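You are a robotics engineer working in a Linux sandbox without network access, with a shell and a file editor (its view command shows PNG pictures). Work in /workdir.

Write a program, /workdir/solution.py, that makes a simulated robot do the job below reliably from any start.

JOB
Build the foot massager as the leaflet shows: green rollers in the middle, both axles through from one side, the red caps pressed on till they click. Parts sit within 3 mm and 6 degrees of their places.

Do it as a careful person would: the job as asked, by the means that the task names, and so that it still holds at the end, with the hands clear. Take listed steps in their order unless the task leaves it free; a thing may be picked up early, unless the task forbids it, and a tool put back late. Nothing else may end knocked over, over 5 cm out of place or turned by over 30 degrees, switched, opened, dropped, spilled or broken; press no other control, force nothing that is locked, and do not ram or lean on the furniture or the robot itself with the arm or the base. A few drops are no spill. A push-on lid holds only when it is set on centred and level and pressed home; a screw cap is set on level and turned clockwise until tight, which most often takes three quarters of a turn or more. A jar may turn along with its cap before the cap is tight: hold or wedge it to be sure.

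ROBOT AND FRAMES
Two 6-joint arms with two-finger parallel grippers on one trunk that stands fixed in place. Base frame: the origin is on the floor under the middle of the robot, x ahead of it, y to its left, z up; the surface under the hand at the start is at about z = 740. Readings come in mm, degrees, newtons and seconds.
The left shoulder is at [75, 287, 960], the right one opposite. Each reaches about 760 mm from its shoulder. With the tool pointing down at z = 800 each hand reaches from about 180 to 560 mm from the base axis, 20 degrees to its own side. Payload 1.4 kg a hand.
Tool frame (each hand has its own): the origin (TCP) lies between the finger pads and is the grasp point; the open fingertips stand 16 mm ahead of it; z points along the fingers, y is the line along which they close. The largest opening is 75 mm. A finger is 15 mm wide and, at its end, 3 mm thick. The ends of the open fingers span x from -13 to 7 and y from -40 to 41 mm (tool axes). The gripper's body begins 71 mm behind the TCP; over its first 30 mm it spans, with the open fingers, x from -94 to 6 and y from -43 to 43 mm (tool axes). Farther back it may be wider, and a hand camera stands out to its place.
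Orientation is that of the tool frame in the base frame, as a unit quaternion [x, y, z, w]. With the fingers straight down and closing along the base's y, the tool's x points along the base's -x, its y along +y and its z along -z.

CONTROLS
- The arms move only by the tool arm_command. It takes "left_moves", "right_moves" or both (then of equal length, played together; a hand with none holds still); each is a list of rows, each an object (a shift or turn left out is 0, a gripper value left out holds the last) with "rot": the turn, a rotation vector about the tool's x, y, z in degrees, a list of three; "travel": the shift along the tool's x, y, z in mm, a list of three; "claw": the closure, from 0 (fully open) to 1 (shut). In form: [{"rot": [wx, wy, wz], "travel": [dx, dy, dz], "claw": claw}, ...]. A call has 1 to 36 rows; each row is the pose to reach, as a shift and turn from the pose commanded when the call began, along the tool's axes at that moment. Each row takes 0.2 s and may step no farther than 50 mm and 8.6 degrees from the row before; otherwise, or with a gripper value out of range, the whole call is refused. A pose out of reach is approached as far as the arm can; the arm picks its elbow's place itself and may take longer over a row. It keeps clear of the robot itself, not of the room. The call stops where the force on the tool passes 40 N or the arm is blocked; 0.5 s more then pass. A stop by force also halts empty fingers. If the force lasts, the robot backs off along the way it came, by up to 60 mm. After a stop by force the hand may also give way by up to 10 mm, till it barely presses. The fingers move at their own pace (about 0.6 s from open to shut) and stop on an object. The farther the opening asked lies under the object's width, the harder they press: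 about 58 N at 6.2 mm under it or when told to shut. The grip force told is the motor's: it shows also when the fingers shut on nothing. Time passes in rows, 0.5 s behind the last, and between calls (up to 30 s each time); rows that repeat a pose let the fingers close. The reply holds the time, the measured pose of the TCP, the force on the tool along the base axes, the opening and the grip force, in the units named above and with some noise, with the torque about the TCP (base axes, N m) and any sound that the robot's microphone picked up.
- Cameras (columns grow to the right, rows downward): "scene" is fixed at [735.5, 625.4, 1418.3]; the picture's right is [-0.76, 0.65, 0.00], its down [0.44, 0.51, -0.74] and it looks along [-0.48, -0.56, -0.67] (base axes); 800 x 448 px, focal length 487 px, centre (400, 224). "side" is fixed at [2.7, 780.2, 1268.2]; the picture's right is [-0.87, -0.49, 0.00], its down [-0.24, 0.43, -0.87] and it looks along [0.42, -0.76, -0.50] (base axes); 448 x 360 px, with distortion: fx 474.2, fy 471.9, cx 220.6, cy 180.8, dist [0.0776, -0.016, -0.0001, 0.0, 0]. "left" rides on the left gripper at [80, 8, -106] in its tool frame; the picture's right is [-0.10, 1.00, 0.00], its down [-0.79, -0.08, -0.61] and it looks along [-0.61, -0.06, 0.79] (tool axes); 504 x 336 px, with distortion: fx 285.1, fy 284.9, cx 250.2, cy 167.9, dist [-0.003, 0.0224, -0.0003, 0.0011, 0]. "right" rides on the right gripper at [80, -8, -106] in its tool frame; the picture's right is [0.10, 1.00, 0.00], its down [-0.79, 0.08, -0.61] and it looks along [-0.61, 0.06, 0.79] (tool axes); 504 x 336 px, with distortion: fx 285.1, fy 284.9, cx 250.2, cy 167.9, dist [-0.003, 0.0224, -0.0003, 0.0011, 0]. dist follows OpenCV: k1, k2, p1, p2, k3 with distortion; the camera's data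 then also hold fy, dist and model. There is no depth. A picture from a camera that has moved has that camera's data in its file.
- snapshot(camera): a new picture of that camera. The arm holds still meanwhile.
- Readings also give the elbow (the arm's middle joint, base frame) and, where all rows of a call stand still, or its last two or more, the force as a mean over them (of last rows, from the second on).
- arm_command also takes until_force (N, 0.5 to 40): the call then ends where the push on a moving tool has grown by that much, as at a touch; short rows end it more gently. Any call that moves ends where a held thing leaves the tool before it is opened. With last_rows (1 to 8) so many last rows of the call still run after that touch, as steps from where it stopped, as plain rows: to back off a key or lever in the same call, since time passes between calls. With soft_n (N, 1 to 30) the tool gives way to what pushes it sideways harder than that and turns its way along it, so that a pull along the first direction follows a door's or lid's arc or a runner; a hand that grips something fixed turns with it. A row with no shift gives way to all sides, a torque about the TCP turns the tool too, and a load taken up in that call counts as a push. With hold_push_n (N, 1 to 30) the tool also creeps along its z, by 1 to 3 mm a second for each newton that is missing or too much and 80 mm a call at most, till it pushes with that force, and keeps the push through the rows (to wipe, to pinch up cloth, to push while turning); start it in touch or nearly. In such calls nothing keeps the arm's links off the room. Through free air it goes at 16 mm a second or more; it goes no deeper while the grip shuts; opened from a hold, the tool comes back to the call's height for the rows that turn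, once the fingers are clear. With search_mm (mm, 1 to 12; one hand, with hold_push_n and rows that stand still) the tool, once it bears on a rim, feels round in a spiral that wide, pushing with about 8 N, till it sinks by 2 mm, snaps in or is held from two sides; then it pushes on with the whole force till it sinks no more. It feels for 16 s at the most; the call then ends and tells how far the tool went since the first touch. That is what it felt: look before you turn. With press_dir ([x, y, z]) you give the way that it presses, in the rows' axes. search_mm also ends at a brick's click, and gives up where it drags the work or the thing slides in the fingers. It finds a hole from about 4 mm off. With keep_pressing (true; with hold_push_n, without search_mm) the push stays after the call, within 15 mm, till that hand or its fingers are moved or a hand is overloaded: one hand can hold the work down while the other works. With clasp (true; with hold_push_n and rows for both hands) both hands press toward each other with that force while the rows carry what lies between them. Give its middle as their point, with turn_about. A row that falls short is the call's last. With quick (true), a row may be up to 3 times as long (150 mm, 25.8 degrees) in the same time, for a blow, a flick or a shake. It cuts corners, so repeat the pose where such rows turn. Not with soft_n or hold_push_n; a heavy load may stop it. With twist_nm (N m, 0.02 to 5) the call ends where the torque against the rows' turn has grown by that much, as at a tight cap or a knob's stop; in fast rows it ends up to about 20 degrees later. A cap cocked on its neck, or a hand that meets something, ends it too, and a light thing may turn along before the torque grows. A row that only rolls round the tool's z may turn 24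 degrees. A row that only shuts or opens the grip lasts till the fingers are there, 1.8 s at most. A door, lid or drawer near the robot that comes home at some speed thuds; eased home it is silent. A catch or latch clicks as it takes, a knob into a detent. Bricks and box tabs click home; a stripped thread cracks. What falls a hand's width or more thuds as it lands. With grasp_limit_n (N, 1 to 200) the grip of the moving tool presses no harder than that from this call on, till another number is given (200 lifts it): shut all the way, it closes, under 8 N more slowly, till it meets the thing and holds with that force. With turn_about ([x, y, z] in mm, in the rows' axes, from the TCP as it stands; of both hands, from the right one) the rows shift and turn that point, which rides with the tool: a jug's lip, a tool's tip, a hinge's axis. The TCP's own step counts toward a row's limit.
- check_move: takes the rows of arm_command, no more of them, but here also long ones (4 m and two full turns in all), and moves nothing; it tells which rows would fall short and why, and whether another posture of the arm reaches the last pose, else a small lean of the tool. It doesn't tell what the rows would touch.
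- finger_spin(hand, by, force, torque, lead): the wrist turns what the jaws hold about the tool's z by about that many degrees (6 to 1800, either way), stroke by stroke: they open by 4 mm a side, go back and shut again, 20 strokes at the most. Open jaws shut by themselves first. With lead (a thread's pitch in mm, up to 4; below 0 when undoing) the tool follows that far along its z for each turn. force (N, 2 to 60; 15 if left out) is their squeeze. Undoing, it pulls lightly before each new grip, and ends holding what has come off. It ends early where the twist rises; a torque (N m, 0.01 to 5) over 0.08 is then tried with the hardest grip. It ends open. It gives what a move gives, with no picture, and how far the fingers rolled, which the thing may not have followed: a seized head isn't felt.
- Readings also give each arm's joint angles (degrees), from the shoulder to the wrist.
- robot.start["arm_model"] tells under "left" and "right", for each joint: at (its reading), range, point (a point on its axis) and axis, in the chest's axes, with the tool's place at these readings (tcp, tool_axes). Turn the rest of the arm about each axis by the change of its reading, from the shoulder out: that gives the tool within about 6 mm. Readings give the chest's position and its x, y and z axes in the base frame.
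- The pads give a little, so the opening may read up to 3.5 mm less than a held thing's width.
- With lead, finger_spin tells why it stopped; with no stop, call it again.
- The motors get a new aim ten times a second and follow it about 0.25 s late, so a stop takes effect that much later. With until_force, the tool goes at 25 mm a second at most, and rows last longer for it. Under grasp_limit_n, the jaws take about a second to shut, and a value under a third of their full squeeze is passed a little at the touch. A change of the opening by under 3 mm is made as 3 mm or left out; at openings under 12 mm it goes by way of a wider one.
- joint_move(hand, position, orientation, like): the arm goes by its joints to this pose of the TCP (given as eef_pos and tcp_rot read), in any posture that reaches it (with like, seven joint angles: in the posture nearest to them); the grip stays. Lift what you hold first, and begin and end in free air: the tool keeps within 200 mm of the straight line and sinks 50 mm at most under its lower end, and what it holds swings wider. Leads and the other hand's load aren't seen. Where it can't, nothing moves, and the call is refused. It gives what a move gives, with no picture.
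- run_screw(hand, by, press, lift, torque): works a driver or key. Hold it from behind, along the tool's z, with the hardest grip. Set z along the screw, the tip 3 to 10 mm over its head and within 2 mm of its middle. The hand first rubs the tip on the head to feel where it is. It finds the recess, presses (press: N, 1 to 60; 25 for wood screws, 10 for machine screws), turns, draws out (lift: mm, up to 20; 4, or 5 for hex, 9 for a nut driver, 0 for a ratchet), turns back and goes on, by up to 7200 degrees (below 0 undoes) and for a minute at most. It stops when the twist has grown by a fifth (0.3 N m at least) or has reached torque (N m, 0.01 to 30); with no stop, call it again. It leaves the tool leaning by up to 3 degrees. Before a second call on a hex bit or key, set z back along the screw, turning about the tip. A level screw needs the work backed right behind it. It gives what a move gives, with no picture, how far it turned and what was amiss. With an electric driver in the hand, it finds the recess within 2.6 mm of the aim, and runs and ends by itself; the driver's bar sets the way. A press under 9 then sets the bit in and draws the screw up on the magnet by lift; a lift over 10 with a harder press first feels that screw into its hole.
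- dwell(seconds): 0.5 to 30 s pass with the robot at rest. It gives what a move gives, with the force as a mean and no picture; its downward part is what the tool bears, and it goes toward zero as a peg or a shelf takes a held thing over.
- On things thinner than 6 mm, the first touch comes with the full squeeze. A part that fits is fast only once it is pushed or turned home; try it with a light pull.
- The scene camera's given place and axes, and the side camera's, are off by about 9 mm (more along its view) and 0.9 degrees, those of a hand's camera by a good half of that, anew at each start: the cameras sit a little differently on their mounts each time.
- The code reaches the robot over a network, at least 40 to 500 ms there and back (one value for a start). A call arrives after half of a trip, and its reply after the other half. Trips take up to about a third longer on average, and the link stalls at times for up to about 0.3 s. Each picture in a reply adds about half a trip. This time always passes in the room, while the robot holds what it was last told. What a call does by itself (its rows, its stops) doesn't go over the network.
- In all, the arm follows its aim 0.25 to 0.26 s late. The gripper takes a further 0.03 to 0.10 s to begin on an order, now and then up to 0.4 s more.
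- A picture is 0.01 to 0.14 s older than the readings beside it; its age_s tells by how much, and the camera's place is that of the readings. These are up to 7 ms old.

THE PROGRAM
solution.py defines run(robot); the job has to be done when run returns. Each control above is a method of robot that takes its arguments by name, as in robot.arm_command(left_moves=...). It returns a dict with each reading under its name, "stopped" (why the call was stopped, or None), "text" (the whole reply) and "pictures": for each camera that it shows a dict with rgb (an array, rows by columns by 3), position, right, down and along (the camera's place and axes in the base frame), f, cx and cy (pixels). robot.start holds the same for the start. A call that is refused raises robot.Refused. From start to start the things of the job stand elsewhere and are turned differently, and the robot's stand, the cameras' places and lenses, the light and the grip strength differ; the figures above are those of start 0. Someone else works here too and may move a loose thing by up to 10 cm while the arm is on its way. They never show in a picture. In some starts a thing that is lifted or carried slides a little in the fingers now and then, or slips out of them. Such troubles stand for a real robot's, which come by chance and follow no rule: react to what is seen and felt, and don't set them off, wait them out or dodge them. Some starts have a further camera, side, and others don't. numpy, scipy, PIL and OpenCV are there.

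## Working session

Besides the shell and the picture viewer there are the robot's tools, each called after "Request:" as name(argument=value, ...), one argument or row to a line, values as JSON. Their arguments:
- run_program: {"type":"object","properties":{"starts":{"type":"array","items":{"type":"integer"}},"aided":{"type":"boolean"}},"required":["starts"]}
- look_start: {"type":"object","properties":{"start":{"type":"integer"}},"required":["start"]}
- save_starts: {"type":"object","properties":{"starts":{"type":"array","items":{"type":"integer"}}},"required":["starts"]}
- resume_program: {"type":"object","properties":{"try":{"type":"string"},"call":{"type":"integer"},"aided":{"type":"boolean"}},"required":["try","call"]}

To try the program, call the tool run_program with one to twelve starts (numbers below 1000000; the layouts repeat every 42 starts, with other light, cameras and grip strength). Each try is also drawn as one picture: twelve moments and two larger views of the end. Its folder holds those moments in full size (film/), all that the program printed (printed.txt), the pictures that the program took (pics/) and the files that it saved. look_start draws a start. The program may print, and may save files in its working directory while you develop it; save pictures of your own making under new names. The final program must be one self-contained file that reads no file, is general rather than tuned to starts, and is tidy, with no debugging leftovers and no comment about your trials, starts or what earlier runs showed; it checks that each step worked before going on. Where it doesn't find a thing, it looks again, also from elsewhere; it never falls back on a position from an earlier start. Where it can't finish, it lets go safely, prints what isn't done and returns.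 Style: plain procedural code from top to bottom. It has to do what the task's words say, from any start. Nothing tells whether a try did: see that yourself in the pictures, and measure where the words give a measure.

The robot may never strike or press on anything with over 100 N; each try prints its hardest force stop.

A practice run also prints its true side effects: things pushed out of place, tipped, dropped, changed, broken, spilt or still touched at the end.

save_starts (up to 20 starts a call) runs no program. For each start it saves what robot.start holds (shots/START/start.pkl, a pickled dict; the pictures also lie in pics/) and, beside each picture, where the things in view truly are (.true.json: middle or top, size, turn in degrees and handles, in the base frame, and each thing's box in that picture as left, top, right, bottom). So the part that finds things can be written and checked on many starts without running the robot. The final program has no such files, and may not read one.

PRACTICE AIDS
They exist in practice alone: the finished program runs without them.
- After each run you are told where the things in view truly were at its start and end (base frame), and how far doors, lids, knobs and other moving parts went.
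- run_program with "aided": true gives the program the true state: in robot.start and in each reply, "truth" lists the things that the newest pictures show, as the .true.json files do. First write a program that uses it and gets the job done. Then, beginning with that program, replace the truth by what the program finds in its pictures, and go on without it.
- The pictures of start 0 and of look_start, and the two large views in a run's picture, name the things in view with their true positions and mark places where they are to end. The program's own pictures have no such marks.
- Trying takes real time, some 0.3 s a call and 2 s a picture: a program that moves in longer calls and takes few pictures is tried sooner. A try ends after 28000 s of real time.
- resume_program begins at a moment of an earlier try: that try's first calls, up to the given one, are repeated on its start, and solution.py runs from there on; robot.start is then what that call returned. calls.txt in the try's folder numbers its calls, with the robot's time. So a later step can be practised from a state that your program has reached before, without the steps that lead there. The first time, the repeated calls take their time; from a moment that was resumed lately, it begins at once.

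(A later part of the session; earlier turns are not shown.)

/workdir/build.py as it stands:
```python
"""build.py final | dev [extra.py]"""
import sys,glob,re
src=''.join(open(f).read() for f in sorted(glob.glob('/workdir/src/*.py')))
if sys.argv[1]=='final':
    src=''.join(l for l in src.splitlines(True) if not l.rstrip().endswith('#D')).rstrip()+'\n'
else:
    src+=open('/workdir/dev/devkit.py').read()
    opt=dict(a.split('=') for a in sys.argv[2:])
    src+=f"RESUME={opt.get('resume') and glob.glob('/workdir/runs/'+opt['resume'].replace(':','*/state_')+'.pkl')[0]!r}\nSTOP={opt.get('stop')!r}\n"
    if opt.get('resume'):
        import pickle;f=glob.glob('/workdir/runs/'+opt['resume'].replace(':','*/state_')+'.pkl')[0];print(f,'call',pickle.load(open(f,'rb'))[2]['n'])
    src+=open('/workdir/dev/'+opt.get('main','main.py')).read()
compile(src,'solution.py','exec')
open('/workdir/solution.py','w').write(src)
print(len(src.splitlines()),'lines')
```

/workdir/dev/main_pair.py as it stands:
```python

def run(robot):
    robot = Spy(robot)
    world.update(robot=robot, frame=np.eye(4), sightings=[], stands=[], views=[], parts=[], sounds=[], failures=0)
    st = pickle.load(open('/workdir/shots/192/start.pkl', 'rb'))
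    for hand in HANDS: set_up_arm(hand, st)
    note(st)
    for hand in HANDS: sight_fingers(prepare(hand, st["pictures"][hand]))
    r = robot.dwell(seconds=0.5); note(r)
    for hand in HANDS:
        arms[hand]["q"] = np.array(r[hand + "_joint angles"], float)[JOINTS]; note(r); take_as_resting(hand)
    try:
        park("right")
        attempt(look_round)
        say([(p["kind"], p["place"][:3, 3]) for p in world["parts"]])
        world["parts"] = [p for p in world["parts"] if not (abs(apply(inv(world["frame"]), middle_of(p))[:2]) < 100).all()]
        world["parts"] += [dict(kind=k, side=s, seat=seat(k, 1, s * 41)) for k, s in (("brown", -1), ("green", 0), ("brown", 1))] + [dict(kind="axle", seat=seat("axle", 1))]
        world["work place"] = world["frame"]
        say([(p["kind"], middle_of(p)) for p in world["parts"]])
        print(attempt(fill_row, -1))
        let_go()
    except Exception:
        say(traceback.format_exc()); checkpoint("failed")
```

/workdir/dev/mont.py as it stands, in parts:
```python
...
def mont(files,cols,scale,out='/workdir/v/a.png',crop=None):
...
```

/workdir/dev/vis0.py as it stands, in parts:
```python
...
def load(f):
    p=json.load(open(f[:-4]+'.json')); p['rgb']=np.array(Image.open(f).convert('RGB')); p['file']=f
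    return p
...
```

View /workdir/runs/068_start192/film.png

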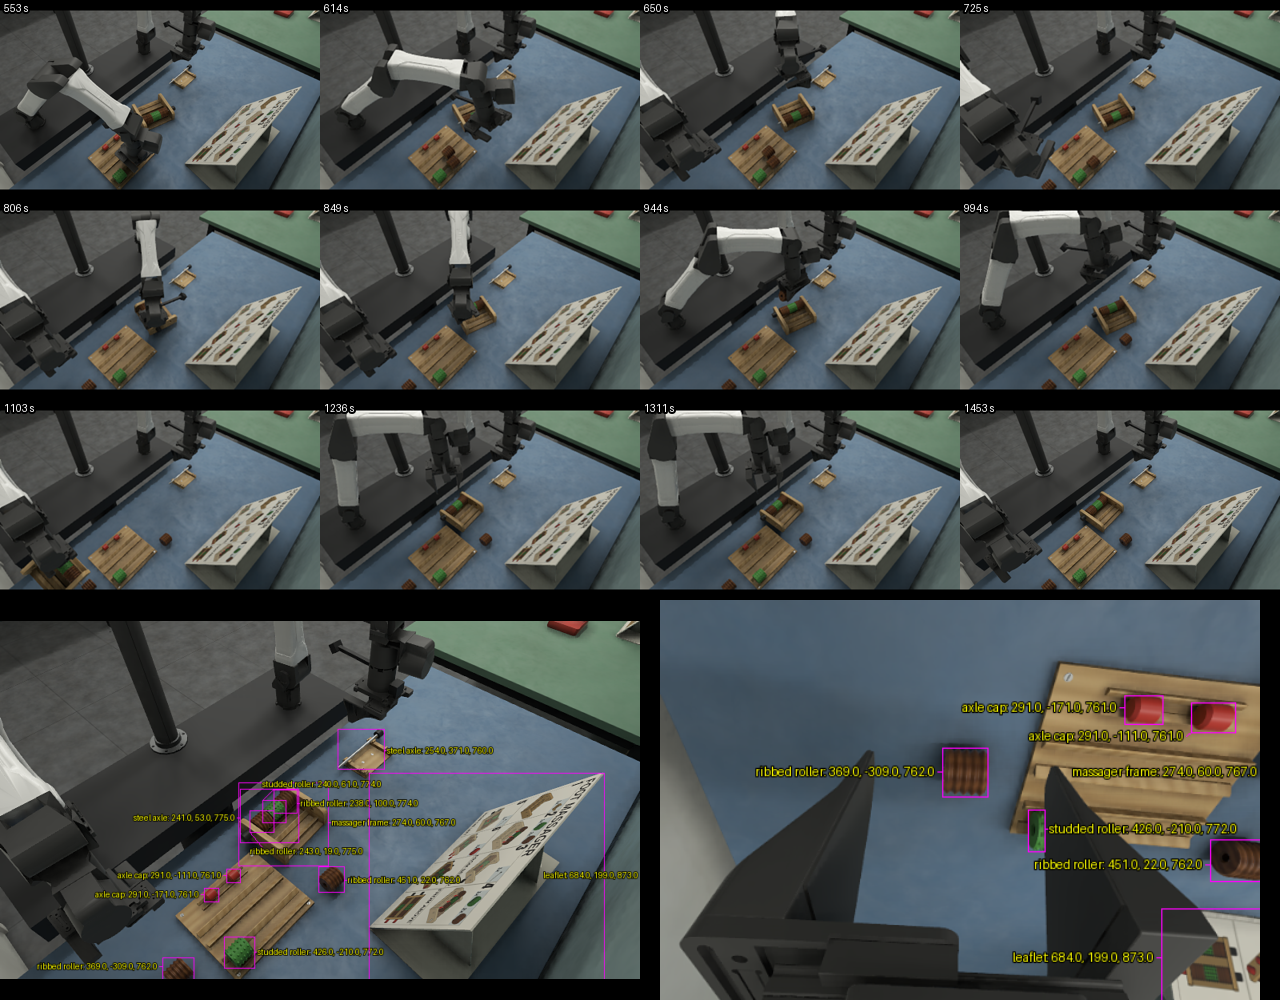

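```bash
cd /workdir && sed -i 's/^        attempt(look_round)$/        attempt(look_round); face_frame()/' dev/main_pair.py && grep -n face_frame dev/main_pair.py && python3 build.py dev main=main_pair.py
```

```text
14:        attempt(look_round); face_frame()
2438 lines
```

Request:
resume_program(
  try="064_start192",
  call=322,
)

```text
start 192: the program ran to its end; ended at 962 s after 230 calls; force stops 0; side effects: none; picture: runs/069_start192/film.png
truly, at the start (base frame, mm): massager frame middle [463.0, 63.0, 767.0], turned 85.0 degrees; ribbed roller middle [426.0, -70.0, 772.0], turned 65.0 degrees; studded roller middle [426.0, -210.0, 772.0], turned -96.0 degrees; ribbed roller middle [351.0, -140.0, 772.0], turned -145.0 degrees; ribbed roller middle [351.0, -210.0, 772.0], turned -158.0 degrees; studded roller middle [351.0, -70.0, 772.0], turned -12.0 degrees; ribbed roller middle [426.0, -140.0, 772.0], turned -96.0 degrees; steel axle middle [254.0, 371.0, 760.0], turned 0.0 degrees; steel axle middle [308.0, 371.0, 760.0], turned 0.0 degrees; axle cap middle [291.0, -111.0, 761.0], turned 90.0 degrees; axle cap middle [291.0, -171.0, 761.0], turned 90.0 degrees; leaflet middle [684.0, 199.0, 873.0], turned -94.0 degrees
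truly, at the end (base frame, mm): massager frame middle [315.0, 90.0, 767.0], turned 70.0 degrees; ribbed roller middle [358.0, 112.0, 774.0], turned -20.0 degrees; studded roller middle [284.0, 99.0, 773.0], turned -20.0 degrees; ribbed roller middle [299.0, 141.0, 773.0], turned 160.0 degrees; ribbed roller middle [332.0, 39.0, 774.0], turned -20.0 degrees; studded roller middle [345.0, 75.0, 774.0], turned -20.0 degrees; ribbed roller middle [270.0, 61.0, 773.0], turned -20.0 degrees; steel axle middle [254.0, 371.0, 760.0], turned 0.0 degrees; steel axle middle [347.0, 80.0, 775.0], turned -20.0 degrees; axle cap middle [291.0, -111.0, 761.0], turned 90.0 degrees; axle cap middle [291.0, -171.0, 761.0], turned 90.0 degrees; leaflet middle [684.0, 199.0, 873.0], turned -94.0 degrees
Mishap: the brown part had to be laid afresh
True
```

```bash
cd /workdir && cp final_v3.py solution.py; d=$(ls -d runs/* | tail -1); grep -v "settle\|look right\|look left\|identify\|held seen\|frame seen\|File " $d/log.txt | cut -c1-200 | head -70
```

```text
[27 613s] spotted 113.01 [310.4 100.3 736.2]
[50 668s] parts [('brown', array([369.7, 107.7, 774.8]), 69), ('brown', array([341.5,  30.5, 777.7]), 68), ('brown', array([ 393.3, -133.7,  771.2]), 89), ('brown', array([ 435.1, -150.1,  768.5]), 98
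[50 668s] [('brown', array([369.7, 107.7, 774.8])), ('brown', array([341.5,  30.5, 777.7])), ('brown', array([ 393.3, -133.7,  771.2])), ('brown', array([ 435.1, -150.1,  768.5])), ('green', array([ 4
[50 668s] [('brown', array([ 393.3, -133.7,  771.2])), ('brown', array([ 435.1, -150.1,  768.5])), ('green', array([ 435.5, -220.5,  766.1])), ('cap', array([ 299.5, -114.9,  760.9])), ('cap', array([
[55 683s]    seated brown [-37.  33.] 32 0.84 [-2.   0.4 -0.1  0.  -0.  -0.1] 
[55 683s]    seated green [ 2.6 33. ] 67 1.00 [-2.6  0.7 -0.1 -0.   0.   0.6] 
[55 683s]    seated brown [42.6 33. ] 24 0.62 [-3.6  1.1 -0.1 -0.  -0.   0.4] 
[55 683s] relay brown right [ 393.3 -133.7  779.2] [ 0.4 -0.  -0.9] [444.   20.  770.1] [ 0.4  0.  -0.9]
[65 698s] shut right 38.70
[77 723s] MISHAP the brown part had to be laid afresh 
[77 723s] CHECKPOINT mishap77
[83 735s]    seated brown [-36.5  33. ] 37 0.97 [-0.5 -0.8 -0.  -0.  -0.   0. ] 
[83 735s]    seated green [ 3.3 33. ] 56 1.00 [-0.6  0.4 -0.   0.   0.  -0.1] 
[83 735s]    seated brown [40.5 33. ] 25 0.74 [-1.5  0.3 -0.1 -0.  -0.  -1. ] 
[88 744s] close look brown 165 0.99 2 [0.  0.8 1.3 0.  0.  0.1]
[93 752s] shut right 42.90
[93 752s] grasped 0.00 [ 0.9  0.3  0.9 -0.  -0.   0. ]
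[111 777s] laid 0 -8.00 [-42.  -34.1  33.5]
[113 780s] TRUTH no frame
[117 788s]    seated brown [-36.8  33. ] 28 0.70 [ 0.4  0.2 -0.   0.   0.  -0.3] 
[117 788s]    seated green [ 3.4 33. ] 54 1.00 [-0.1  0.3 -0.1 -0.   0.  -0.4] 
[117 788s]    seated brown [40.3 33. ] 25 0.74 [-1.3  0.9 -0.1 -0.  -0.  -1.3] 
[117 788s]    seated brown [-43.3 -33. ] 47 0.72 [ 4.3  0.3 -0.  -0.   0.   0.2] 
[122 798s] close look brown 131 0.81 2 [ 2.1  0.2  2.9 -0.4 -6.1 -7.6]
[130 810s] shut right 42.90
[130 810s] grasped 0.00 [-1.   0.6 -0.2  0.2  0.  -0.1]
[151 838s] creep held up 1 2 [1.8 4.3 1.9]
[153 840s] laid 0 8.00 [ 40.8 -32.9  35.9]
[155 844s] TRUTH no frame
[159 851s]    seated brown [-37.  33.] 27 0.66 [ 0.1  0.6 -0.   0.  -0.   0. ] 
[159 851s]    seated green [ 3.2 33. ] 62 1.00 [ 0.2  0.5 -0.1  0.   0.  -0.6] 
[159 851s]    seated brown [40.2 33. ] 22 0.63 [-1.2  1.  -0.1 -0.  -0.  -0.5] 
[159 851s]    seated brown [-43.8 -33. ] 49 0.77 [ 4.8  0.3 -0.  -0.   0.  -0.5] 
[159 851s]    seated brown [ 40. -33.] 57 0.92 [-1.   0.1 -0.1  0.  -0.  -0.5] 
[172 870s] shut right 42.90
[176 875s] shifted brown 4.52 [-2.2 -0.1  0.3 -0.   0.3  0. ]
[178 878s] TRUTH no frame
[182 886s]    seated brown [-36.7  33. ] 30 0.75 [-0.3  0.  -0.  -0.  -0.  -0.1] 
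[182 886s]    seated green [ 3.2 33. ] 58 1.00 [-0.1  0.2 -0.1 -0.   0.  -0.1] 
[182 886s]    seated brown [40.4 33. ] 23 0.66 [-1.4  0.8 -0.1 -0.  -0.  -0.6] 
[182 886s]    seated brown [-43.6 -33. ] 46 0.72 [ 4.6  0.2 -0.1 -0.   0.  -0.1] 
[182 886s]    seated brown [ 41.9 -33. ] 54 0.87 [-2.9  0.2 -0.1 -0.  -0.2  1.6] 
[187 897s] close look green 169 1.00 2 [2.5 2.5 4.7 0.  0.  1.9]
[193 906s] shut right 42.90
[193 906s] grasped 0.00 [-0.9  1.2 -0.5  0.3  0.3 -0. ]
[205 924s] creep held up 2 7 [-2.2 -1.9 -4.1]
[219 940s] laid 0 2.50 [  2.  -32.7  33.7]
[221 944s] TRUTH no frame
[225 952s]    seated brown [-36.7  33. ] 28 0.70 [ 0.   0.6 -0.  -0.   0.  -0.1] 
[225 952s]    seated green [ 3.5 33. ] 55 1.00 [-0.2  0.2 -0.1  0.   0.  -0.2] 
[225 952s]    seated brown [40.2 33. ] 23 0.68 [-1.2  0.7 -0.1 -0.  -0.  -1. ] 
[225 952s]    seated brown [-43.2 -33. ] 44 0.92 [ 4.2  0.2 -0.  -0.   0.   0.5] 
[225 952s]    seated brown [ 41.1 -33. ] 45 0.73 [-2.1 -0.1 -0.1 -0.  -0.1  0.7] 
[225 952s]    seated green [  1.9 -33. ] 97 1.00 [-1.9 -0.  -0.1  0.   0.  -0.2] 
```

```bash
cd /workdir && python3 build.py final && cp solution.py final_v4.py && grep -nE "#D|say\(|dump\(|DEV|DEBUG|truth|open\(|pickle|show\(" solution.py; awk 'length>120' solution.py | wc -l; python3 -m pyflakes solution.py 2>&1 | head; diff final_v3.py final_v4.py | grep -c '^[<>]'; head -40 solution.py
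```

```text
2285 lines
788:def in_the_open(points):
796:    return points[:, 2].min() >= height and in_the_open(points)
870:        if in_the_open(apply(place, swept(hand))) and route(hand, place):
0
python3.13: No module named pyflakes
24
"""Assemble the foot massager with two soft arms, guided by the hand cameras.

Lengths are in mm and angles in degrees. Poses are 4x4 matrices in the base frame, and
every part has its axis along its own x.
"""
import contextlib
import itertools
import re

import cv2
import numpy as np
from numpy.linalg import inv, norm
from scipy import ndimage
from scipy.spatial import ConvexHull, cKDTree
from scipy.spatial.transform import Rotation

HANDS = ("left", "right")
SIDE = {"left": 1, "right": -1}
OTHER = {"left": "right", "right": "left"}
JOINTS = [0, 1, 3, 4, 5, 6]
RAD = np.pi / 180

arms = {}       # per hand: model, readings, commanded pose and calibration
world = {}      # the robot and what is known of the table and the things on it


class Mishap(Exception):
    """A step went wrong."""


# ---------------------------------------------------------------- poses

def pose(rotation=np.eye(3), position=(0, 0, 0)):
    m = np.eye(4)
    m[:3, :3] = rotation
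    m[:3, 3] = position
    return m


def shift(x=0.0, y=0.0, z=0.0):
```

Request:
run_program(
  starts=[204,205,206,207,208,209,210,211,212,213,214,215],
)

```text
start 204: the program ran to its end; ended at 1311 s after 762 calls; force stops 0; side effects: none; picture: runs/070_start204/film.png
truly, at the start (base frame, mm): massager frame middle [508.0, 194.0, 767.0], turned -165.0 degrees; ribbed roller middle [476.0, -120.0, 772.0], turned 65.0 degrees; studded roller middle [476.0, -260.0, 772.0], turned -96.0 degrees; ribbed roller middle [401.0, -190.0, 772.0], turned -145.0 degrees; ribbed roller middle [401.0, -260.0, 772.0], turned -158.0 degrees; studded roller middle [401.0, -120.0, 772.0], turned -12.0 degrees; ribbed roller middle [476.0, -190.0, 772.0], turned -96.0 degrees; steel axle middle [304.0, 321.0, 760.0], turned 0.0 degrees; steel axle middle [358.0, 321.0, 760.0], turned 0.0 degrees; axle cap middle [341.0, -161.0, 761.0], turned 90.0 degrees; axle cap middle [341.0, -221.0, 761.0], turned 90.0 degrees
truly, at the end (base frame, mm): massager frame middle [302.0, 38.0, 767.0], turned -90.0 degrees; ribbed roller middle [335.0, 80.0, 774.0], turned -180.0 degrees; studded roller middle [269.0, 38.0, 774.0], turned 0.0 degrees; ribbed roller middle [335.0, -4.0, 774.0], turned -180.0 degrees; ribbed roller middle [269.0, -4.0, 774.0], turned 0.0 degrees; studded roller middle [335.0, 38.0, 774.0], turned 0.0 degrees; ribbed roller middle [269.0, 78.0, 774.0], turned 0.0 degrees; steel axle middle [269.0, 40.0, 775.0], turned 0.0 degrees; steel axle middle [335.0, 41.0, 775.0], turned 0.0 degrees; axle cap middle [336.0, -49.0, 775.0], turned 0.0 degrees; axle cap middle [269.0, -49.0, 775.0], turned 0.0 degrees
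The massager is built.

start 205: the program ran to its end; ended at 1297 s after 753 calls; force stops 0; side effects: none; picture: runs/070_start205/film.png
truly, at the start (base frame, mm): massager frame middle [524.0, 300.0, 767.0], turned -82.0 degrees; ribbed roller middle [476.0, -70.0, 772.0], turned 65.0 degrees; studded roller middle [476.0, -210.0, 772.0], turned -96.0 degrees; ribbed roller middle [401.0, -140.0, 772.0], turned -145.0 degrees; ribbed roller middle [401.0, -210.0, 772.0], turned -158.0 degrees; studded roller middle [401.0, -70.0, 772.0], turned -12.0 degrees; ribbed roller middle [476.0, -140.0, 772.0], turned -96.0 degrees; steel axle middle [304.0, 371.0, 760.0], turned 0.0 degrees; steel axle middle [358.0, 371.0, 760.0], turned 0.0 degrees; axle cap middle [341.0, -111.0, 761.0], turned 90.0 degrees; axle cap middle [341.0, -171.0, 761.0], turned 90.0 degrees
truly, at the end (base frame, mm): massager frame middle [356.0, 95.0, 767.0], turned -110.0 degrees; ribbed roller middle [400.0, 122.0, 774.0], turned -20.0 degrees; studded roller middle [324.0, 106.0, 774.0], turned -20.0 degrees; ribbed roller middle [372.0, 44.0, 774.0], turned -20.0 degrees; ribbed roller middle [310.0, 66.0, 774.0], turned -20.0 degrees; studded roller middle [386.0, 83.0, 774.0], turned -20.0 degrees; ribbed roller middle [338.0, 145.0, 774.0], turned -20.0 degrees; steel axle middle [325.0, 108.0, 775.0], turned -20.0 degrees; steel axle middle [387.0, 86.0, 775.0], turned -20.0 degrees; axle cap middle [357.0, 2.0, 775.0], turned 159.0 degrees; axle cap middle [295.0, 24.0, 775.0], turned -6.0 degrees
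Mishap: the brown part lies otherwise than it seemed
The massager is built.

start 206: the program ran to its end; ended at 1884 s after 1151 calls; force stops 0; side effects: fr roller01 on the floor; picture: runs/070_start206/film.png
truly, at the start (base frame, mm): massager frame middle [537.0, 250.0, 767.0], turned -5.0 degrees; ribbed roller middle [526.0, -70.0, 772.0], turned 65.0 degrees; studded roller middle [526.0, -210.0, 772.0], turned -96.0 degrees; ribbed roller middle [451.0, -140.0, 772.0], turned -145.0 degrees; ribbed roller middle [451.0, -210.0, 772.0], turned -158.0 degrees; studded roller middle [451.0, -70.0, 772.0], turned -12.0 degrees; ribbed roller middle [526.0, -140.0, 772.0], turned -96.0 degrees; steel axle middle [354.0, 371.0, 760.0], turned 0.0 degrees; steel axle middle [408.0, 371.0, 760.0], turned 0.0 degrees; axle cap middle [391.0, -111.0, 761.0], turned 90.0 degrees; axle cap middle [391.0, -171.0, 761.0], turned 90.0 degrees; leaflet middle [755.0, 250.0, 873.0], turned -94.0 degrees
truly, at the end (base frame, mm): 
Mishap: the green part has slipped out
Mishap: no green part is to be seen
Mishap: no green part is to be seen
Mishap: no green part is to be seen
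Mishap: no green part is to be seen
Mishap: no green part is to be seen
Mishap: no green part is to be seen
Mishap: no green part is to be seen
Mishap: no green part is to be seen
Mishap: no green part is to be seen
Mishap: no green part is to be seen
Mishap: no green part is to be seen
Mishap: no green part is to be seen
Mishap: no green part is to be seen
Mishap: no green part is to be seen
Mishap: no green part is to be seen
Mishap: no green part is to be seen
Mishap: no green part is to be seen
Mishap: no green part is to be seen
Mishap: no green part is to be seen
Not done: the second row and its axle, squaring the frame, the first cap, the second cap, spacing the rollers

start 207: the program ran to its end; ended at 1031 s after 690 calls; force stops 0; side effects: none; picture: runs/070_start207/film.png
truly, at the start (base frame, mm): massager frame middle [310.0, -7.0, 767.0], turned 162.0 degrees; ribbed roller middle [476.0, -170.0, 772.0], turned 65.0 degrees; studded roller middle [476.0, -310.0, 772.0], turned -96.0 degrees; ribbed roller middle [401.0, -240.0, 772.0], turned -145.0 degrees; ribbed roller middle [401.0, -310.0, 772.0], turned -158.0 degrees; studded roller middle [401.0, -170.0, 772.0], turned -12.0 degrees; ribbed roller middle [476.0, -240.0, 772.0], turned -96.0 degrees; steel axle middle [304.0, 271.0, 760.0], turned 0.0 degrees; steel axle middle [358.0, 271.0, 760.0], turned 0.0 degrees; axle cap middle [341.0, -211.0, 761.0], turned 90.0 degrees; axle cap middle [341.0, -271.0, 761.0], turned 90.0 degrees
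truly, at the end (base frame, mm): massager frame middle [351.0, -21.0, 767.0], turned 96.0 degrees; ribbed roller middle [380.0, 23.0, 774.0], turned 6.0 degrees; studded roller middle [318.0, -25.0, 774.0], turned 6.0 degrees; ribbed roller middle [388.0, -59.0, 774.0], turned 6.0 degrees; ribbed roller middle [322.0, -66.0, 774.0], turned 6.0 degrees; studded roller middle [384.0, -18.0, 774.0], turned 6.0 degrees; ribbed roller middle [314.0, 16.0, 774.0], turned 6.0 degrees; steel axle middle [318.0, -21.0, 775.0], turned 6.0 degrees; steel axle middle [383.0, -15.0, 775.0], turned 6.0 degrees; axle cap middle [393.0, -104.0, 775.0], turned -175.0 degrees; axle cap middle [327.0, -110.0, 775.0], turned -174.0 degrees
The massager is built.

start 208: the program ran to its end; ended at 1244 s after 680 calls; force stops 0; side effects: none; picture: runs/070_start208/film.png
truly, at the start (base frame, mm): massager frame middle [468.0, 292.0, 767.0], turned 87.0 degrees; ribbed roller middle [476.0, -70.0, 772.0], turned 65.0 degrees; studded roller middle [476.0, -210.0, 772.0], turned -96.0 degrees; ribbed roller middle [401.0, -140.0, 772.0], turned -145.0 degrees; ribbed roller middle [401.0, -210.0, 772.0], turned -158.0 degrees; studded roller middle [401.0, -70.0, 772.0], turned -12.0 degrees; ribbed roller middle [476.0, -140.0, 772.0], turned -96.0 degrees; steel axle middle [304.0, 371.0, 760.0], turned 0.0 degrees; steel axle middle [358.0, 371.0, 760.0], turned 0.0 degrees; axle cap middle [341.0, -111.0, 761.0], turned 90.0 degrees; axle cap middle [341.0, -171.0, 761.0], turned 90.0 degrees; leaflet middle [688.0, 242.0, 873.0], turned -98.0 degrees
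truly, at the end (base frame, mm): massager frame middle [295.0, 87.0, 767.0], turned 90.0 degrees; ribbed roller middle [328.0, 127.0, 774.0], turned 0.0 degrees; studded roller middle [262.0, 86.0, 774.0], turned 0.0 degrees; ribbed roller middle [328.0, 45.0, 774.0], turned 0.0 degrees; ribbed roller middle [262.0, 45.0, 774.0], turned 0.0 degrees; studded roller middle [328.0, 87.0, 774.0], turned 0.0 degrees; ribbed roller middle [262.0, 127.0, 774.0], turned 0.0 degrees; steel axle middle [262.0, 89.0, 775.0], turned 0.0 degrees; steel axle middle [328.0, 90.0, 775.0], turned 0.0 degrees; axle cap middle [329.0, 0.0, 775.0], turned -180.0 degrees; axle cap middle [263.0, 0.0, 775.0], turned -180.0 degrees; leaflet middle [688.0, 242.0, 873.0], turned -98.0 degrees
The massager is built.

start 209: the program ran to its end; ended at 1019 s after 674 calls; force stops 0; side effects: none; picture: runs/070_start209/film.png
truly, at the start (base frame, mm): massager frame middle [557.0, -14.0, 767.0], turned -112.0 degrees; ribbed roller middle [576.0, -170.0, 772.0], turned 65.0 degrees; studded roller middle [576.0, -310.0, 772.0], turned -96.0 degrees; ribbed roller middle [501.0, -240.0, 772.0], turned -145.0 degrees; ribbed roller middle [501.0, -310.0, 772.0], turned -158.0 degrees; studded roller middle [501.0, -170.0, 772.0], turned -12.0 degrees; ribbed roller middle [576.0, -240.0, 772.0], turned -96.0 degrees; steel axle middle [404.0, 271.0, 760.0], turned 0.0 degrees; steel axle middle [458.0, 271.0, 760.0], turned 0.0 degrees; axle cap middle [441.0, -211.0, 761.0], turned 90.0 degrees; axle cap middle [441.0, -271.0, 761.0], turned 90.0 degrees
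truly, at the end (base frame, mm): massager frame middle [386.0, -14.0, 767.0], turned -91.0 degrees; ribbed roller middle [420.0, 26.0, 774.0], turned 179.0 degrees; studded roller middle [353.0, -14.0, 774.0], turned 179.0 degrees; ribbed roller middle [419.0, -57.0, 774.0], turned 179.0 degrees; ribbed roller middle [353.0, -56.0, 774.0], turned -1.0 degrees; studded roller middle [419.0, -15.0, 774.0], turned 179.0 degrees; ribbed roller middle [354.0, 27.0, 774.0], turned 179.0 degrees; steel axle middle [353.0, -11.0, 775.0], turned -1.0 degrees; steel axle middle [419.0, -12.0, 775.0], turned -1.0 degrees; axle cap middle [418.0, -102.0, 775.0], turned 8.0 degrees; axle cap middle [352.0, -100.0, 775.0], turned -1.0 degrees
The massager is built.

start 210: the program ran to its end; ended at 1188 s after 704 calls; force stops 0; side effects: none; picture: runs/070_start210/film.png
truly, at the start (base frame, mm): massager frame middle [426.0, 309.0, 767.0], turned 79.0 degrees; ribbed roller middle [426.0, -170.0, 772.0], turned 65.0 degrees; studded roller middle [426.0, -310.0, 772.0], turned -96.0 degrees; ribbed roller middle [351.0, -240.0, 772.0], turned -145.0 degrees; ribbed roller middle [351.0, -310.0, 772.0], turned -158.0 degrees; studded roller middle [351.0, -170.0, 772.0], turned -12.0 degrees; ribbed roller middle [426.0, -240.0, 772.0], turned -96.0 degrees; steel axle middle [254.0, 271.0, 760.0], turned 0.0 degrees; steel axle middle [308.0, 271.0, 760.0], turned 0.0 degrees; axle cap middle [291.0, -211.0, 761.0], turned 90.0 degrees; axle cap middle [291.0, -271.0, 761.0], turned 90.0 degrees; leaflet middle [659.0, 95.0, 873.0], turned -93.0 degrees
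truly, at the end (base frame, mm): massager frame middle [330.0, -8.0, 767.0], turned 74.0 degrees; ribbed roller middle [374.0, 23.0, 774.0], turned -16.0 degrees; studded roller middle [299.0, 0.0, 774.0], turned -16.0 degrees; ribbed roller middle [350.0, -57.0, 774.0], turned -16.0 degrees; ribbed roller middle [287.0, -40.0, 774.0], turned -16.0 degrees; studded roller middle [362.0, -17.0, 774.0], turned -16.0 degrees; ribbed roller middle [310.0, 40.0, 774.0], turned -16.0 degrees; steel axle middle [299.0, 3.0, 775.0], turned -16.0 degrees; steel axle middle [363.0, -15.0, 775.0], turned -16.0 degrees; axle cap middle [338.0, -101.0, 775.0], turned 164.0 degrees; axle cap middle [274.0, -83.0, 775.0], turned 164.0 degrees; leaflet middle [659.0, 95.0, 873.0], turned -93.0 degrees
The massager is built.

start 211: the program ran to its end; ended at 1093 s after 709 calls; force stops 0; side effects: none; picture: runs/070_start211/film.png
truly, at the start (base frame, mm): massager frame middle [559.0, 242.0, 767.0], turned 47.0 degrees; ribbed roller middle [476.0, -220.0, 772.0], turned 65.0 degrees; studded roller middle [476.0, -360.0, 772.0], turned -96.0 degrees; ribbed roller middle [401.0, -290.0, 772.0], turned -145.0 degrees; ribbed roller middle [401.0, -360.0, 772.0], turned -158.0 degrees; studded roller middle [401.0, -220.0, 772.0], turned -12.0 degrees; ribbed roller middle [476.0, -290.0, 772.0], turned -96.0 degrees; steel axle middle [304.0, 221.0, 760.0], turned 0.0 degrees; steel axle middle [358.0, 221.0, 760.0], turned 0.0 degrees; axle cap middle [341.0, -261.0, 761.0], turned 90.0 degrees; axle cap middle [341.0, -321.0, 761.0], turned 90.0 degrees
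truly, at the end (base frame, mm): massager frame middle [334.0, -54.0, 767.0], turned 90.0 degrees; ribbed roller middle [367.0, -14.0, 774.0], turned 0.0 degrees; studded roller middle [301.0, -55.0, 774.0], turned 0.0 degrees; ribbed roller middle [367.0, -97.0, 774.0], turned 0.0 degrees; ribbed roller middle [301.0, -97.0, 774.0], turned 0.0 degrees; studded roller middle [367.0, -54.0, 774.0], turned 0.0 degrees; ribbed roller middle [301.0, -13.0, 774.0], turned 0.0 degrees; steel axle middle [301.0, -52.0, 775.0], turned 0.0 degrees; steel axle middle [367.0, -52.0, 775.0], turned 0.0 degrees; axle cap middle [367.0, -142.0, 775.0], turned 180.0 degrees; axle cap middle [301.0, -142.0, 775.0], turned 180.0 degrees; leaflet middle [657.0, -132.0, 873.0], turned -94.0 degrees
The massager is built.

start 212: the program ran to its end; ended at 1042 s after 662 calls; force stops 0; side effects: none; picture: runs/070_start212/film.png
truly, at the start (base frame, mm): massager frame middle [285.0, -29.0, 767.0], turned 35.0 degrees; ribbed roller middle [426.0, -170.0, 772.0], turned 65.0 degrees; studded roller middle [426.0, -310.0, 772.0], turned -96.0 degrees; ribbed roller middle [351.0, -240.0, 772.0], turned -145.0 degrees; ribbed roller middle [351.0, -310.0, 772.0], turned -158.0 degrees; studded roller middle [351.0, -170.0, 772.0], turned -12.0 degrees; ribbed roller middle [426.0, -240.0, 772.0], turned -95.0 degrees; steel axle middle [253.0, 271.0, 760.0], turned 0.0 degrees; steel axle middle [307.0, 271.0, 760.0], turned 0.0 degrees; axle cap middle [291.0, -211.0, 761.0], turned 90.0 degrees; axle cap middle [291.0, -271.0, 761.0], turned 90.0 degrees; leaflet middle [598.0, 3.0, 873.0], turned -95.0 degrees
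truly, at the end (base frame, mm): massager frame middle [357.0, 53.0, 767.0], turned 75.0 degrees; ribbed roller middle [399.0, 83.0, 774.0], turned -15.0 degrees; studded roller middle [325.0, 62.0, 774.0], turned -15.0 degrees; ribbed roller middle [378.0, 4.0, 774.0], turned 165.0 degrees; ribbed roller middle [314.0, 21.0, 774.0], turned 165.0 degrees; studded roller middle [389.0, 45.0, 774.0], turned -15.0 degrees; ribbed roller middle [335.0, 101.0, 774.0], turned -15.0 degrees; steel axle middle [325.0, 64.0, 775.0], turned -15.0 degrees; steel axle middle [389.0, 47.0, 775.0], turned -15.0 degrees; axle cap middle [366.0, -40.0, 775.0], turned -15.0 degrees; axle cap middle [302.0, -23.0, 775.0], turned -15.0 degrees
The massager is built.

start 213: the program ran to its end; ended at 1177 s after 761 calls; force stops 0; side effects: none; picture: runs/070_start213/film.png
truly, at the start (base frame, mm): massager frame middle [488.0, 35.0, 767.0], turned 18.0 degrees; ribbed roller middle [526.0, -120.0, 772.0], turned 65.0 degrees; studded roller middle [526.0, -260.0, 772.0], turned -96.0 degrees; ribbed roller middle [451.0, -190.0, 772.0], turned -145.0 degrees; ribbed roller middle [451.0, -260.0, 772.0], turned -158.0 degrees; studded roller middle [451.0, -120.0, 772.0], turned -12.0 degrees; ribbed roller middle [526.0, -190.0, 772.0], turned -96.0 degrees; steel axle middle [354.0, 321.0, 760.0], turned 0.0 degrees; steel axle middle [408.0, 321.0, 760.0], turned 0.0 degrees; axle cap middle [391.0, -120.0, 760.0], turned -52.0 degrees; axle cap middle [391.0, -221.0, 761.0], turned 90.0 degrees
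truly, at the end (base frame, mm): massager frame middle [359.0, 46.0, 767.0], turned 86.0 degrees; ribbed roller middle [394.0, 86.0, 774.0], turned 176.0 degrees; studded roller middle [326.0, 47.0, 775.0], turned -4.0 degrees; ribbed roller middle [389.0, 1.0, 774.0], turned 176.0 degrees; ribbed roller middle [323.0, 6.0, 775.0], turned -4.0 degrees; studded roller middle [392.0, 44.0, 774.0], turned 176.0 degrees; ribbed roller middle [328.0, 88.0, 775.0], turned -4.0 degrees; steel axle middle [326.0, 50.0, 775.0], turned -4.0 degrees; steel axle middle [392.0, 46.0, 775.0], turned -4.0 degrees; axle cap middle [386.0, -44.0, 775.0], turned -3.0 degrees; axle cap middle [320.0, -39.0, 775.0], turned 176.0 degrees
The massager is built.

start 214: the program ran to its end; ended at 1246 s after 754 calls; force stops 0; side effects: none; picture: runs/070_start214/film.png
truly, at the start (base frame, mm): massager frame middle [476.0, -39.0, 767.0], turned 142.0 degrees; ribbed roller middle [526.0, -220.0, 772.0], turned 65.0 degrees; studded roller middle [526.0, -360.0, 772.0], turned -96.0 degrees; ribbed roller middle [451.0, -290.0, 772.0], turned -145.0 degrees; ribbed roller middle [451.0, -360.0, 772.0], turned -158.0 degrees; studded roller middle [451.0, -220.0, 772.0], turned -12.0 degrees; ribbed roller middle [526.0, -290.0, 772.0], turned -96.0 degrees; steel axle middle [354.0, 221.0, 760.0], turned 0.0 degrees; steel axle middle [408.0, 221.0, 760.0], turned 0.0 degrees; axle cap middle [391.0, -261.0, 761.0], turned 90.0 degrees; axle cap middle [391.0, -321.0, 761.0], turned 90.0 degrees
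truly, at the end (base frame, mm): massager frame middle [353.0, -50.0, 767.0], turned 89.0 degrees; ribbed roller middle [387.0, -9.0, 774.0], turned -1.0 degrees; studded roller middle [320.0, -50.0, 774.0], turned -1.0 degrees; ribbed roller middle [385.0, -93.0, 774.0], turned -1.0 degrees; ribbed roller middle [320.0, -91.0, 774.0], turned 179.0 degrees; studded roller middle [386.0, -50.0, 774.0], turned -1.0 degrees; ribbed roller middle [321.0, -9.0, 774.0], turned -1.0 degrees; steel axle middle [320.0, -46.0, 775.0], turned -1.0 degrees; steel axle middle [386.0, -47.0, 775.0], turned -1.0 degrees; axle cap middle [385.0, -137.0, 775.0], turned 179.0 degrees; axle cap middle [319.0, -136.0, 775.0], turned 0.0 degrees
The massager is built.

start 215: the program ran to its end; ended at 1069 s after 734 calls; force stops 0; side effects: none; picture: runs/070_start215/film.png
truly, at the start (base frame, mm): massager frame middle [421.0, 209.0, 767.0], turned -85.0 degrees; ribbed roller middle [476.0, -20.0, 772.0], turned 65.0 degrees; studded roller middle [476.0, -160.0, 772.0], turned -96.0 degrees; ribbed roller middle [401.0, -90.0, 772.0], turned -145.0 degrees; ribbed roller middle [401.0, -160.0, 772.0], turned -158.0 degrees; studded roller middle [401.0, -20.0, 772.0], turned -12.0 degrees; ribbed roller middle [476.0, -90.0, 772.0], turned -96.0 degrees; steel axle middle [304.0, 421.0, 760.0], turned 0.0 degrees; steel axle middle [358.0, 421.0, 760.0], turned 0.0 degrees; axle cap middle [341.0, -61.0, 761.0], turned 90.0 degrees; axle cap middle [341.0, -121.0, 761.0], turned 90.0 degrees; leaflet middle [668.0, 219.0, 873.0], turned -96.0 degrees
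truly, at the end (base frame, mm): massager frame middle [355.0, 125.0, 767.0], turned -111.0 degrees; ribbed roller middle [401.0, 151.0, 774.0], turned -21.0 degrees; studded roller middle [325.0, 137.0, 774.0], turned -21.0 degrees; ribbed roller middle [371.0, 74.0, 774.0], turned -21.0 degrees; ribbed roller middle [310.0, 98.0, 774.0], turned -21.0 degrees; studded roller middle [386.0, 111.0, 774.0], turned -21.0 degrees; ribbed roller middle [339.0, 174.0, 774.0], turned -21.0 degrees; steel axle middle [326.0, 140.0, 775.0], turned -21.0 degrees; steel axle middle [387.0, 116.0, 775.0], turned -21.0 degrees; axle cap middle [355.0, 32.0, 775.0], turned 159.0 degrees; axle cap middle [294.0, 56.0, 775.0], turned 159.0 degrees; leaflet middle [668.0, 219.0, 873.0], turned -96.0 degrees
The massager is built.
```

```bash
cd /workdir && cmp solution.py final_v4.py && cat dev/judge.py && python3 dev/judge.py <<'E'
204 302 38 -90 | 335 80 774 269 38 774 335 -4 774 269 -4 774 335 38 774 269 78 774 | 269 40 775 335 41 775 | 336 -49 775 269 -49 775
205 356 95 -110 | 400 122 774 324 106 774 372 44 774 310 66 774 386 83 774 338 145 774 | 325 108 775 387 86 775 | 357 2 775 295 24 775
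207 351 -21 96 | 380 23 774 318 -25 774 388 -59 774 322 -66 774 384 -18 774 314 16 774 | 318 -21 775 383 -15 775 | 393 -104 775 327 -110 775
208 295 87 90 | 328 127 774 262 86 774 328 45 774 262 45 774 328 87 774 262 127 774 | 262 89 775 328 90 775 | 329 0 775 263 0 775
209 386 -14 -91 | 420 26 774 353 -14 774 419 -57 774 353 -56 774 419 -15 774 354 27 774 | 353 -11 775 419 -12 775 | 418 -102 775 352 -100 775
210 330 -8 74 | 374 23 774 299 0 774 350 -57 774 287 -40 774 362 -17 774 310 40 774 | 299 3 775 363 -15 775 | 338 -101 775 274 -83 775
211 334 -54 90 | 367 -14 774 301 -55 774 367 -97 774 301 -97 774 367 -54 774 301 -13 774 | 301 -52 775 367 -52 775 | 367 -142 775 301 -142 775
212 357 53 75 | 399 83 774 325 62 774 378 4 774 314 21 774 389 45 774 335 101 774 | 325 64 775 389 47 775 | 366 -40 775 302 -23 775
213 359 46 86 | 394 86 774 326 47 775 389 1 774 323 6 775 392 44 774 328 88 775 | 326 50 775 392 46 775 | 386 -44 775 320 -39 775
214 353 -50 89 | 387 -9 774 320 -50 774 385 -93 774 320 -91 774 386 -50 774 321 -9 774 | 320 -46 775 386 -47 775 | 385 -137 775 319 -136 775
215 355 125 -111 | 401 151 774 325 137 774 371 74 774 310 98 774 386 111 774 339 174 774 | 326 140 775 387 116 775 | 355 32 775 294 56 775
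E
ls runs/070_start206/pics | wc -l; ls runs/070_start206/film
```

```text
"""stdin lines: start fx fy fyaw | 6 rollers x y z (order as printed: B G B B G B) | 2 axles | 2 caps"""
import sys,numpy as np
for l in sys.stdin:
    if not l.strip(): continue
    v=[float(x) for x in l.replace('|',' ').replace(',',' ').split()]
    s,f,yaw,p=int(v[0]),np.array(v[1:3]),np.radians(v[3]),np.array(v[4:]).reshape(10,3)
    u=np.array([np.cos(yaw),np.sin(yaw)])
    if (p[8,:2]-f)@u<0:u=-u
    w=np.array([-u[1],u[0]])
    L=np.c_[(p[:,:2]-f)@u,(p[:,:2]-f)@w,p[:,2]]
    want=np.array([[0 if i in(1,4) else np.sign(L[i,0])*40.7 if i<6 else -2 if i<8 else 87,33*np.sign(L[i,1]),775] for i in range(10)])
    e=np.linalg.norm(L-want,axis=1)
    full=len({tuple(x) for x in want})==10
    print(s,'OK ' if e.max()<3 and full else 'BAD','rollers',np.round(L[:6,0],1),'max err rollers %.1f axles %.1f caps %.1f'%(e[:6].max(),e[6:8].max(),e[8:].max()))
204 OK  rollers [-42.  -0.  42.  42.   0. -40.] max err rollers 1.6 axles 1.0 caps 1.0
205 OK  rollers [-40.4   0.6  42.5  43.    1.  -40.8] max err rollers 2.5 axles 0.8 caps 0.6
207 OK  rollers [-40.7   0.5  41.7  41.7   0.5 -40.7] max err rollers 1.5 axles 1.5 caps 1.0
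208 OK  rollers [-40.   1.  42.  42.  -0. -40.] max err rollers 1.6 axles 1.0 caps 1.0
209 OK  rollers [-40.6   0.6  42.4  42.6   0.4 -40.4] max err rollers 2.2 axles 0.6 caps 0.7
210 OK  rollers [-41.9   0.9  41.6  42.6  -0.2 -40.6] max err rollers 2.2 axles 0.7 caps 0.6
211 OK  rollers [-40.   1.  43.  43.  -0. -41.] max err rollers 2.5 axles 0.0 caps 1.0
212 OK  rollers [-39.8  -0.4  41.9  42.   -0.6 -40.7] max err rollers 1.7 axles 0.8 caps 0.8
213 OK  rollers [-42.3   1.3  42.8  42.4  -0.3 -39.7] max err rollers 2.3 axles 0.4 caps 0.9
214 OK  rollers [-41.6   0.6  42.4  41.6  -0.6 -40.4] max err rollers 2.0 axles 1.6 caps 0.8
215 OK  rollers [-40.8  -0.5  41.9  41.3   2.  -40. ] max err rollers 2.4 axles 1.7 caps 1.1
840
00_0s.png
01_56s.png
02_113s.png
03_189s.png
04_294s.png
05_449s.png
06_691s.png
07_850s.png
08_1050s.png
09_1295s.png
10_1593s.png
11_1884s.png
```

View /workdir/runs/070_start206/film.png

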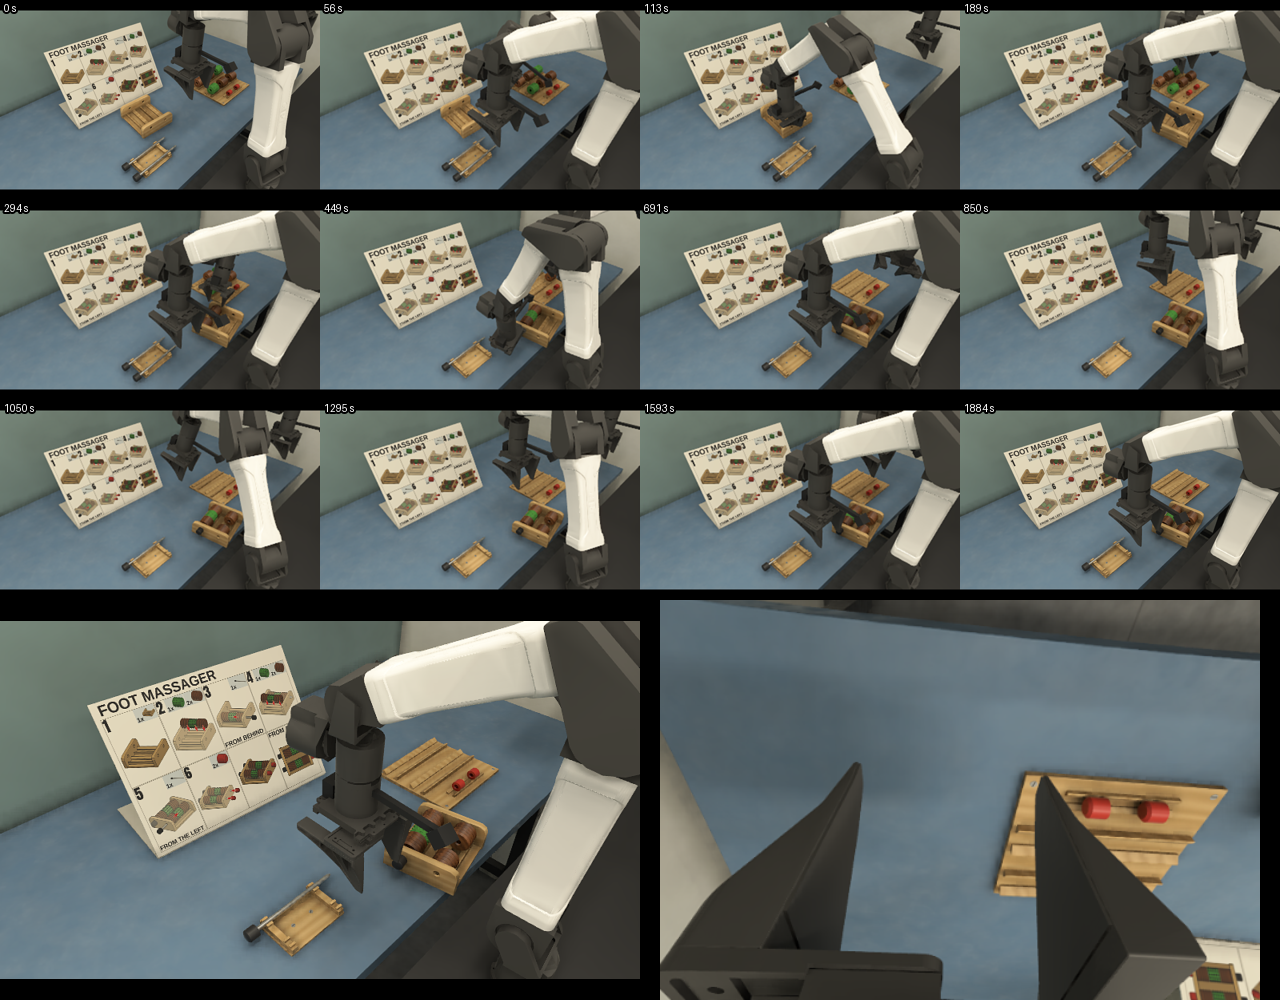

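```bash
cd /workdir && python3 - <<'E'
L=[l.split() for l in open('runs/070_start206/calls.txt')]
p=0;out=[]
for l in L:
    n,t=int(l[0]),float(l[1])
    if 620<=t<=760: out.append(f"{n}@{t:.0f}:{t-p:.1f}{'S' if l[3]=='snapshot' else ''}")
    p=t
print(' '.join(out))
import glob,os,json,re
ps=sorted(glob.glob('runs/070_start206/pics/*.json'),key=lambda s:int(os.path.basename(s).split('_')[0]))
print(json.load(open(ps[60])).keys())
print([os.path.basename(p)[:-5] for p in ps if 420<int(os.path.basename(p).split('_')[0])<560])
E
cat dev/mont.py
```

```text
396@622:1.8 397@622:0.2S 398@626:3.9 399@626:0.1S 400@630:4.2 401@630:0.1S 402@635:4.6 403@635:0.1S 404@638:3.2 405@638:0.1S 406@641:2.8 407@641:0.1S 408@644:2.7 409@644:0.1S 410@646:1.9 411@646:0.1S 412@649:3.0 413@649:0.1S 414@653:4.0 415@655:1.6 416@655:0.1S 417@658:3.6 418@658:0.1S 419@661:2.5 420@661:0.1S 421@664:3.0 422@664:0.0S 423@666:2.0 424@666:0.1S 425@669:2.7 426@669:0.1S 427@673:3.7 428@678:4.9 429@678:0.1S 430@680:2.1 431@680:0.1S 432@682:2.2 433@682:0.1S 434@686:4.2 435@686:0.1S 436@690:4.1 437@691:0.1S 438@696:5.4 439@696:0.1S 440@699:3.2 441@699:0.1S 442@702:2.7 443@702:0.1S 444@705:2.8 445@705:0.1S 446@707:1.9 447@707:0.1S 448@710:2.9 449@710:0.1S 450@714:4.0 451@716:1.7 452@716:0.1S 453@719:3.5 454@720:0.1S 455@722:2.6 456@722:0.1S 457@725:2.7 458@725:0.1S 459@727:1.9 460@727:0.1S 461@730:3.0 462@730:0.0S 463@731:1.4 464@733:1.3 465@736:3.5 466@741:4.6 467@741:0.1S 468@743:2.0 469@743:0.1S 470@745:2.2 471@745:0.1S 472@749:4.1 473@750:0.3S 474@754:3.9 475@754:0.1S 476@760:6.3 477@760:0.0S
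dict_keys(['position', 'right', 'down', 'along', 'f', 'cx', 'cy', 'fy', 'dist', 'model', 'age_s'])
['422_right', '424_right', '443_right', '445_right', '447_right', '449_right', '451_right', '453_right', '455_right', '457_right', '459_right', '463_left', '465_left', '467_left', '469_left', '471_left', '473_left', '476_right', '478_right', '480_right', '482_right', '485_right', '487_right', '489_right', '491_right', '493_right', '495_right', '497_right', '500_left', '502_left', '504_left', '506_left', '509_left', '511_left', '516_right', '518_right', '520_right', '522_right', '524_right', '526_right', '528_right', '531_right', '533_right', '535_right', '537_right', '540_left', '542_left', '544_left', '546_left', '548_left', '550_left', '555_right', '558_right']
import sys,glob
from PIL import Image, ImageDraw
def mont(files,cols,scale,out='/workdir/v/a.png',crop=None):
    ims=[Image.open(f).convert('RGB') if isinstance(f,str) else Image.fromarray(f) for f in files]
    if crop: ims=[i.crop(crop) for i in ims]
    ims=[i.resize((int(i.width*scale),int(i.height*scale)),Image.LANCZOS) for i in ims]
    w=max(i.width for i in ims);h=max(i.height for i in ims)
    W=Image.new('RGB',(w*cols,h*((len(ims)+cols-1)//cols)))
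    for k,i in enumerate(ims):
        if isinstance(files[k],str): ImageDraw.Draw(i).text((3,3),files[k].split('/')[-1],fill=(255,255,0))
        W.paste(i,((k%cols)*w,(k//cols)*h))
    W.save(out)
if __name__=='__main__':
    d=glob.glob(f'/workdir/runs/{sys.argv[1]}*')[0]
    cols=int(sys.argv[2]);sc=float(sys.argv[3])
    al=[f for f in sorted(glob.glob(f'{d}/pics/*.png'),key=lambda f:int(f.split('/')[-1].split('_')[0])) if '/000_' not in f]
    fs=[al[int(a)] for a in sys.argv[4:]]
    mont(fs,cols,sc)
```

```bash
cd /workdir && python3 - <<'E'
import sys,glob,os,json
sys.path.insert(0,'dev')
from mont import mont
L=[l.split() for l in open('runs/070_start206/calls.txt')]
p=0;out=[]
for l in L:
    n,t=int(l[0]),float(l[1])
    if 560<=t<=640: out.append(f"{n}@{t:.0f}:{t-p:.1f}{'S' if l[3]=='snapshot' else ''}")
    p=t
print(' '.join(out))
ps=sorted(glob.glob('runs/070_start206/pics/*.png'),key=lambda s:int(os.path.basename(s).split('_')[0]))
sel=[p for p in ps if 395<int(os.path.basename(p).split('_')[0])<456]
print([os.path.basename(p) for p in sel])
mont(sel[:16],4,0.75)
E
```

```text
356@561:1.3 357@562:1.0 358@563:1.0 359@564:1.1 360@565:1.0 361@566:1.0 362@567:1.0 363@568:1.0 364@569:1.0 365@570:1.0 366@571:1.1 367@572:1.0 368@573:1.0 369@574:1.0 370@576:2.3 371@582:5.5 372@582:0.1S 373@584:1.9 374@584:0.1S 375@585:1.3 376@589:3.5 377@589:0.1S 378@594:5.0 379@594:0.1S 380@597:3.2 381@598:1.1 382@599:1.0 383@600:1.0 384@601:1.0 385@602:1.0 386@603:1.0 387@604:1.0 388@605:1.0 389@607:1.6 390@608:1.0 391@609:1.2 392@612:2.7 393@613:1.2 394@614:1.2 395@620:5.6 396@622:1.8 397@622:0.2S 398@626:3.9 399@626:0.1S 400@630:4.2 401@630:0.1S 402@635:4.6 403@635:0.1S 404@638:3.2 405@638:0.1S
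['399_right.png', '416_right.png', '418_right.png', '422_right.png', '424_right.png', '443_right.png', '445_right.png', '447_right.png', '449_right.png', '451_right.png', '453_right.png', '455_right.png']
```

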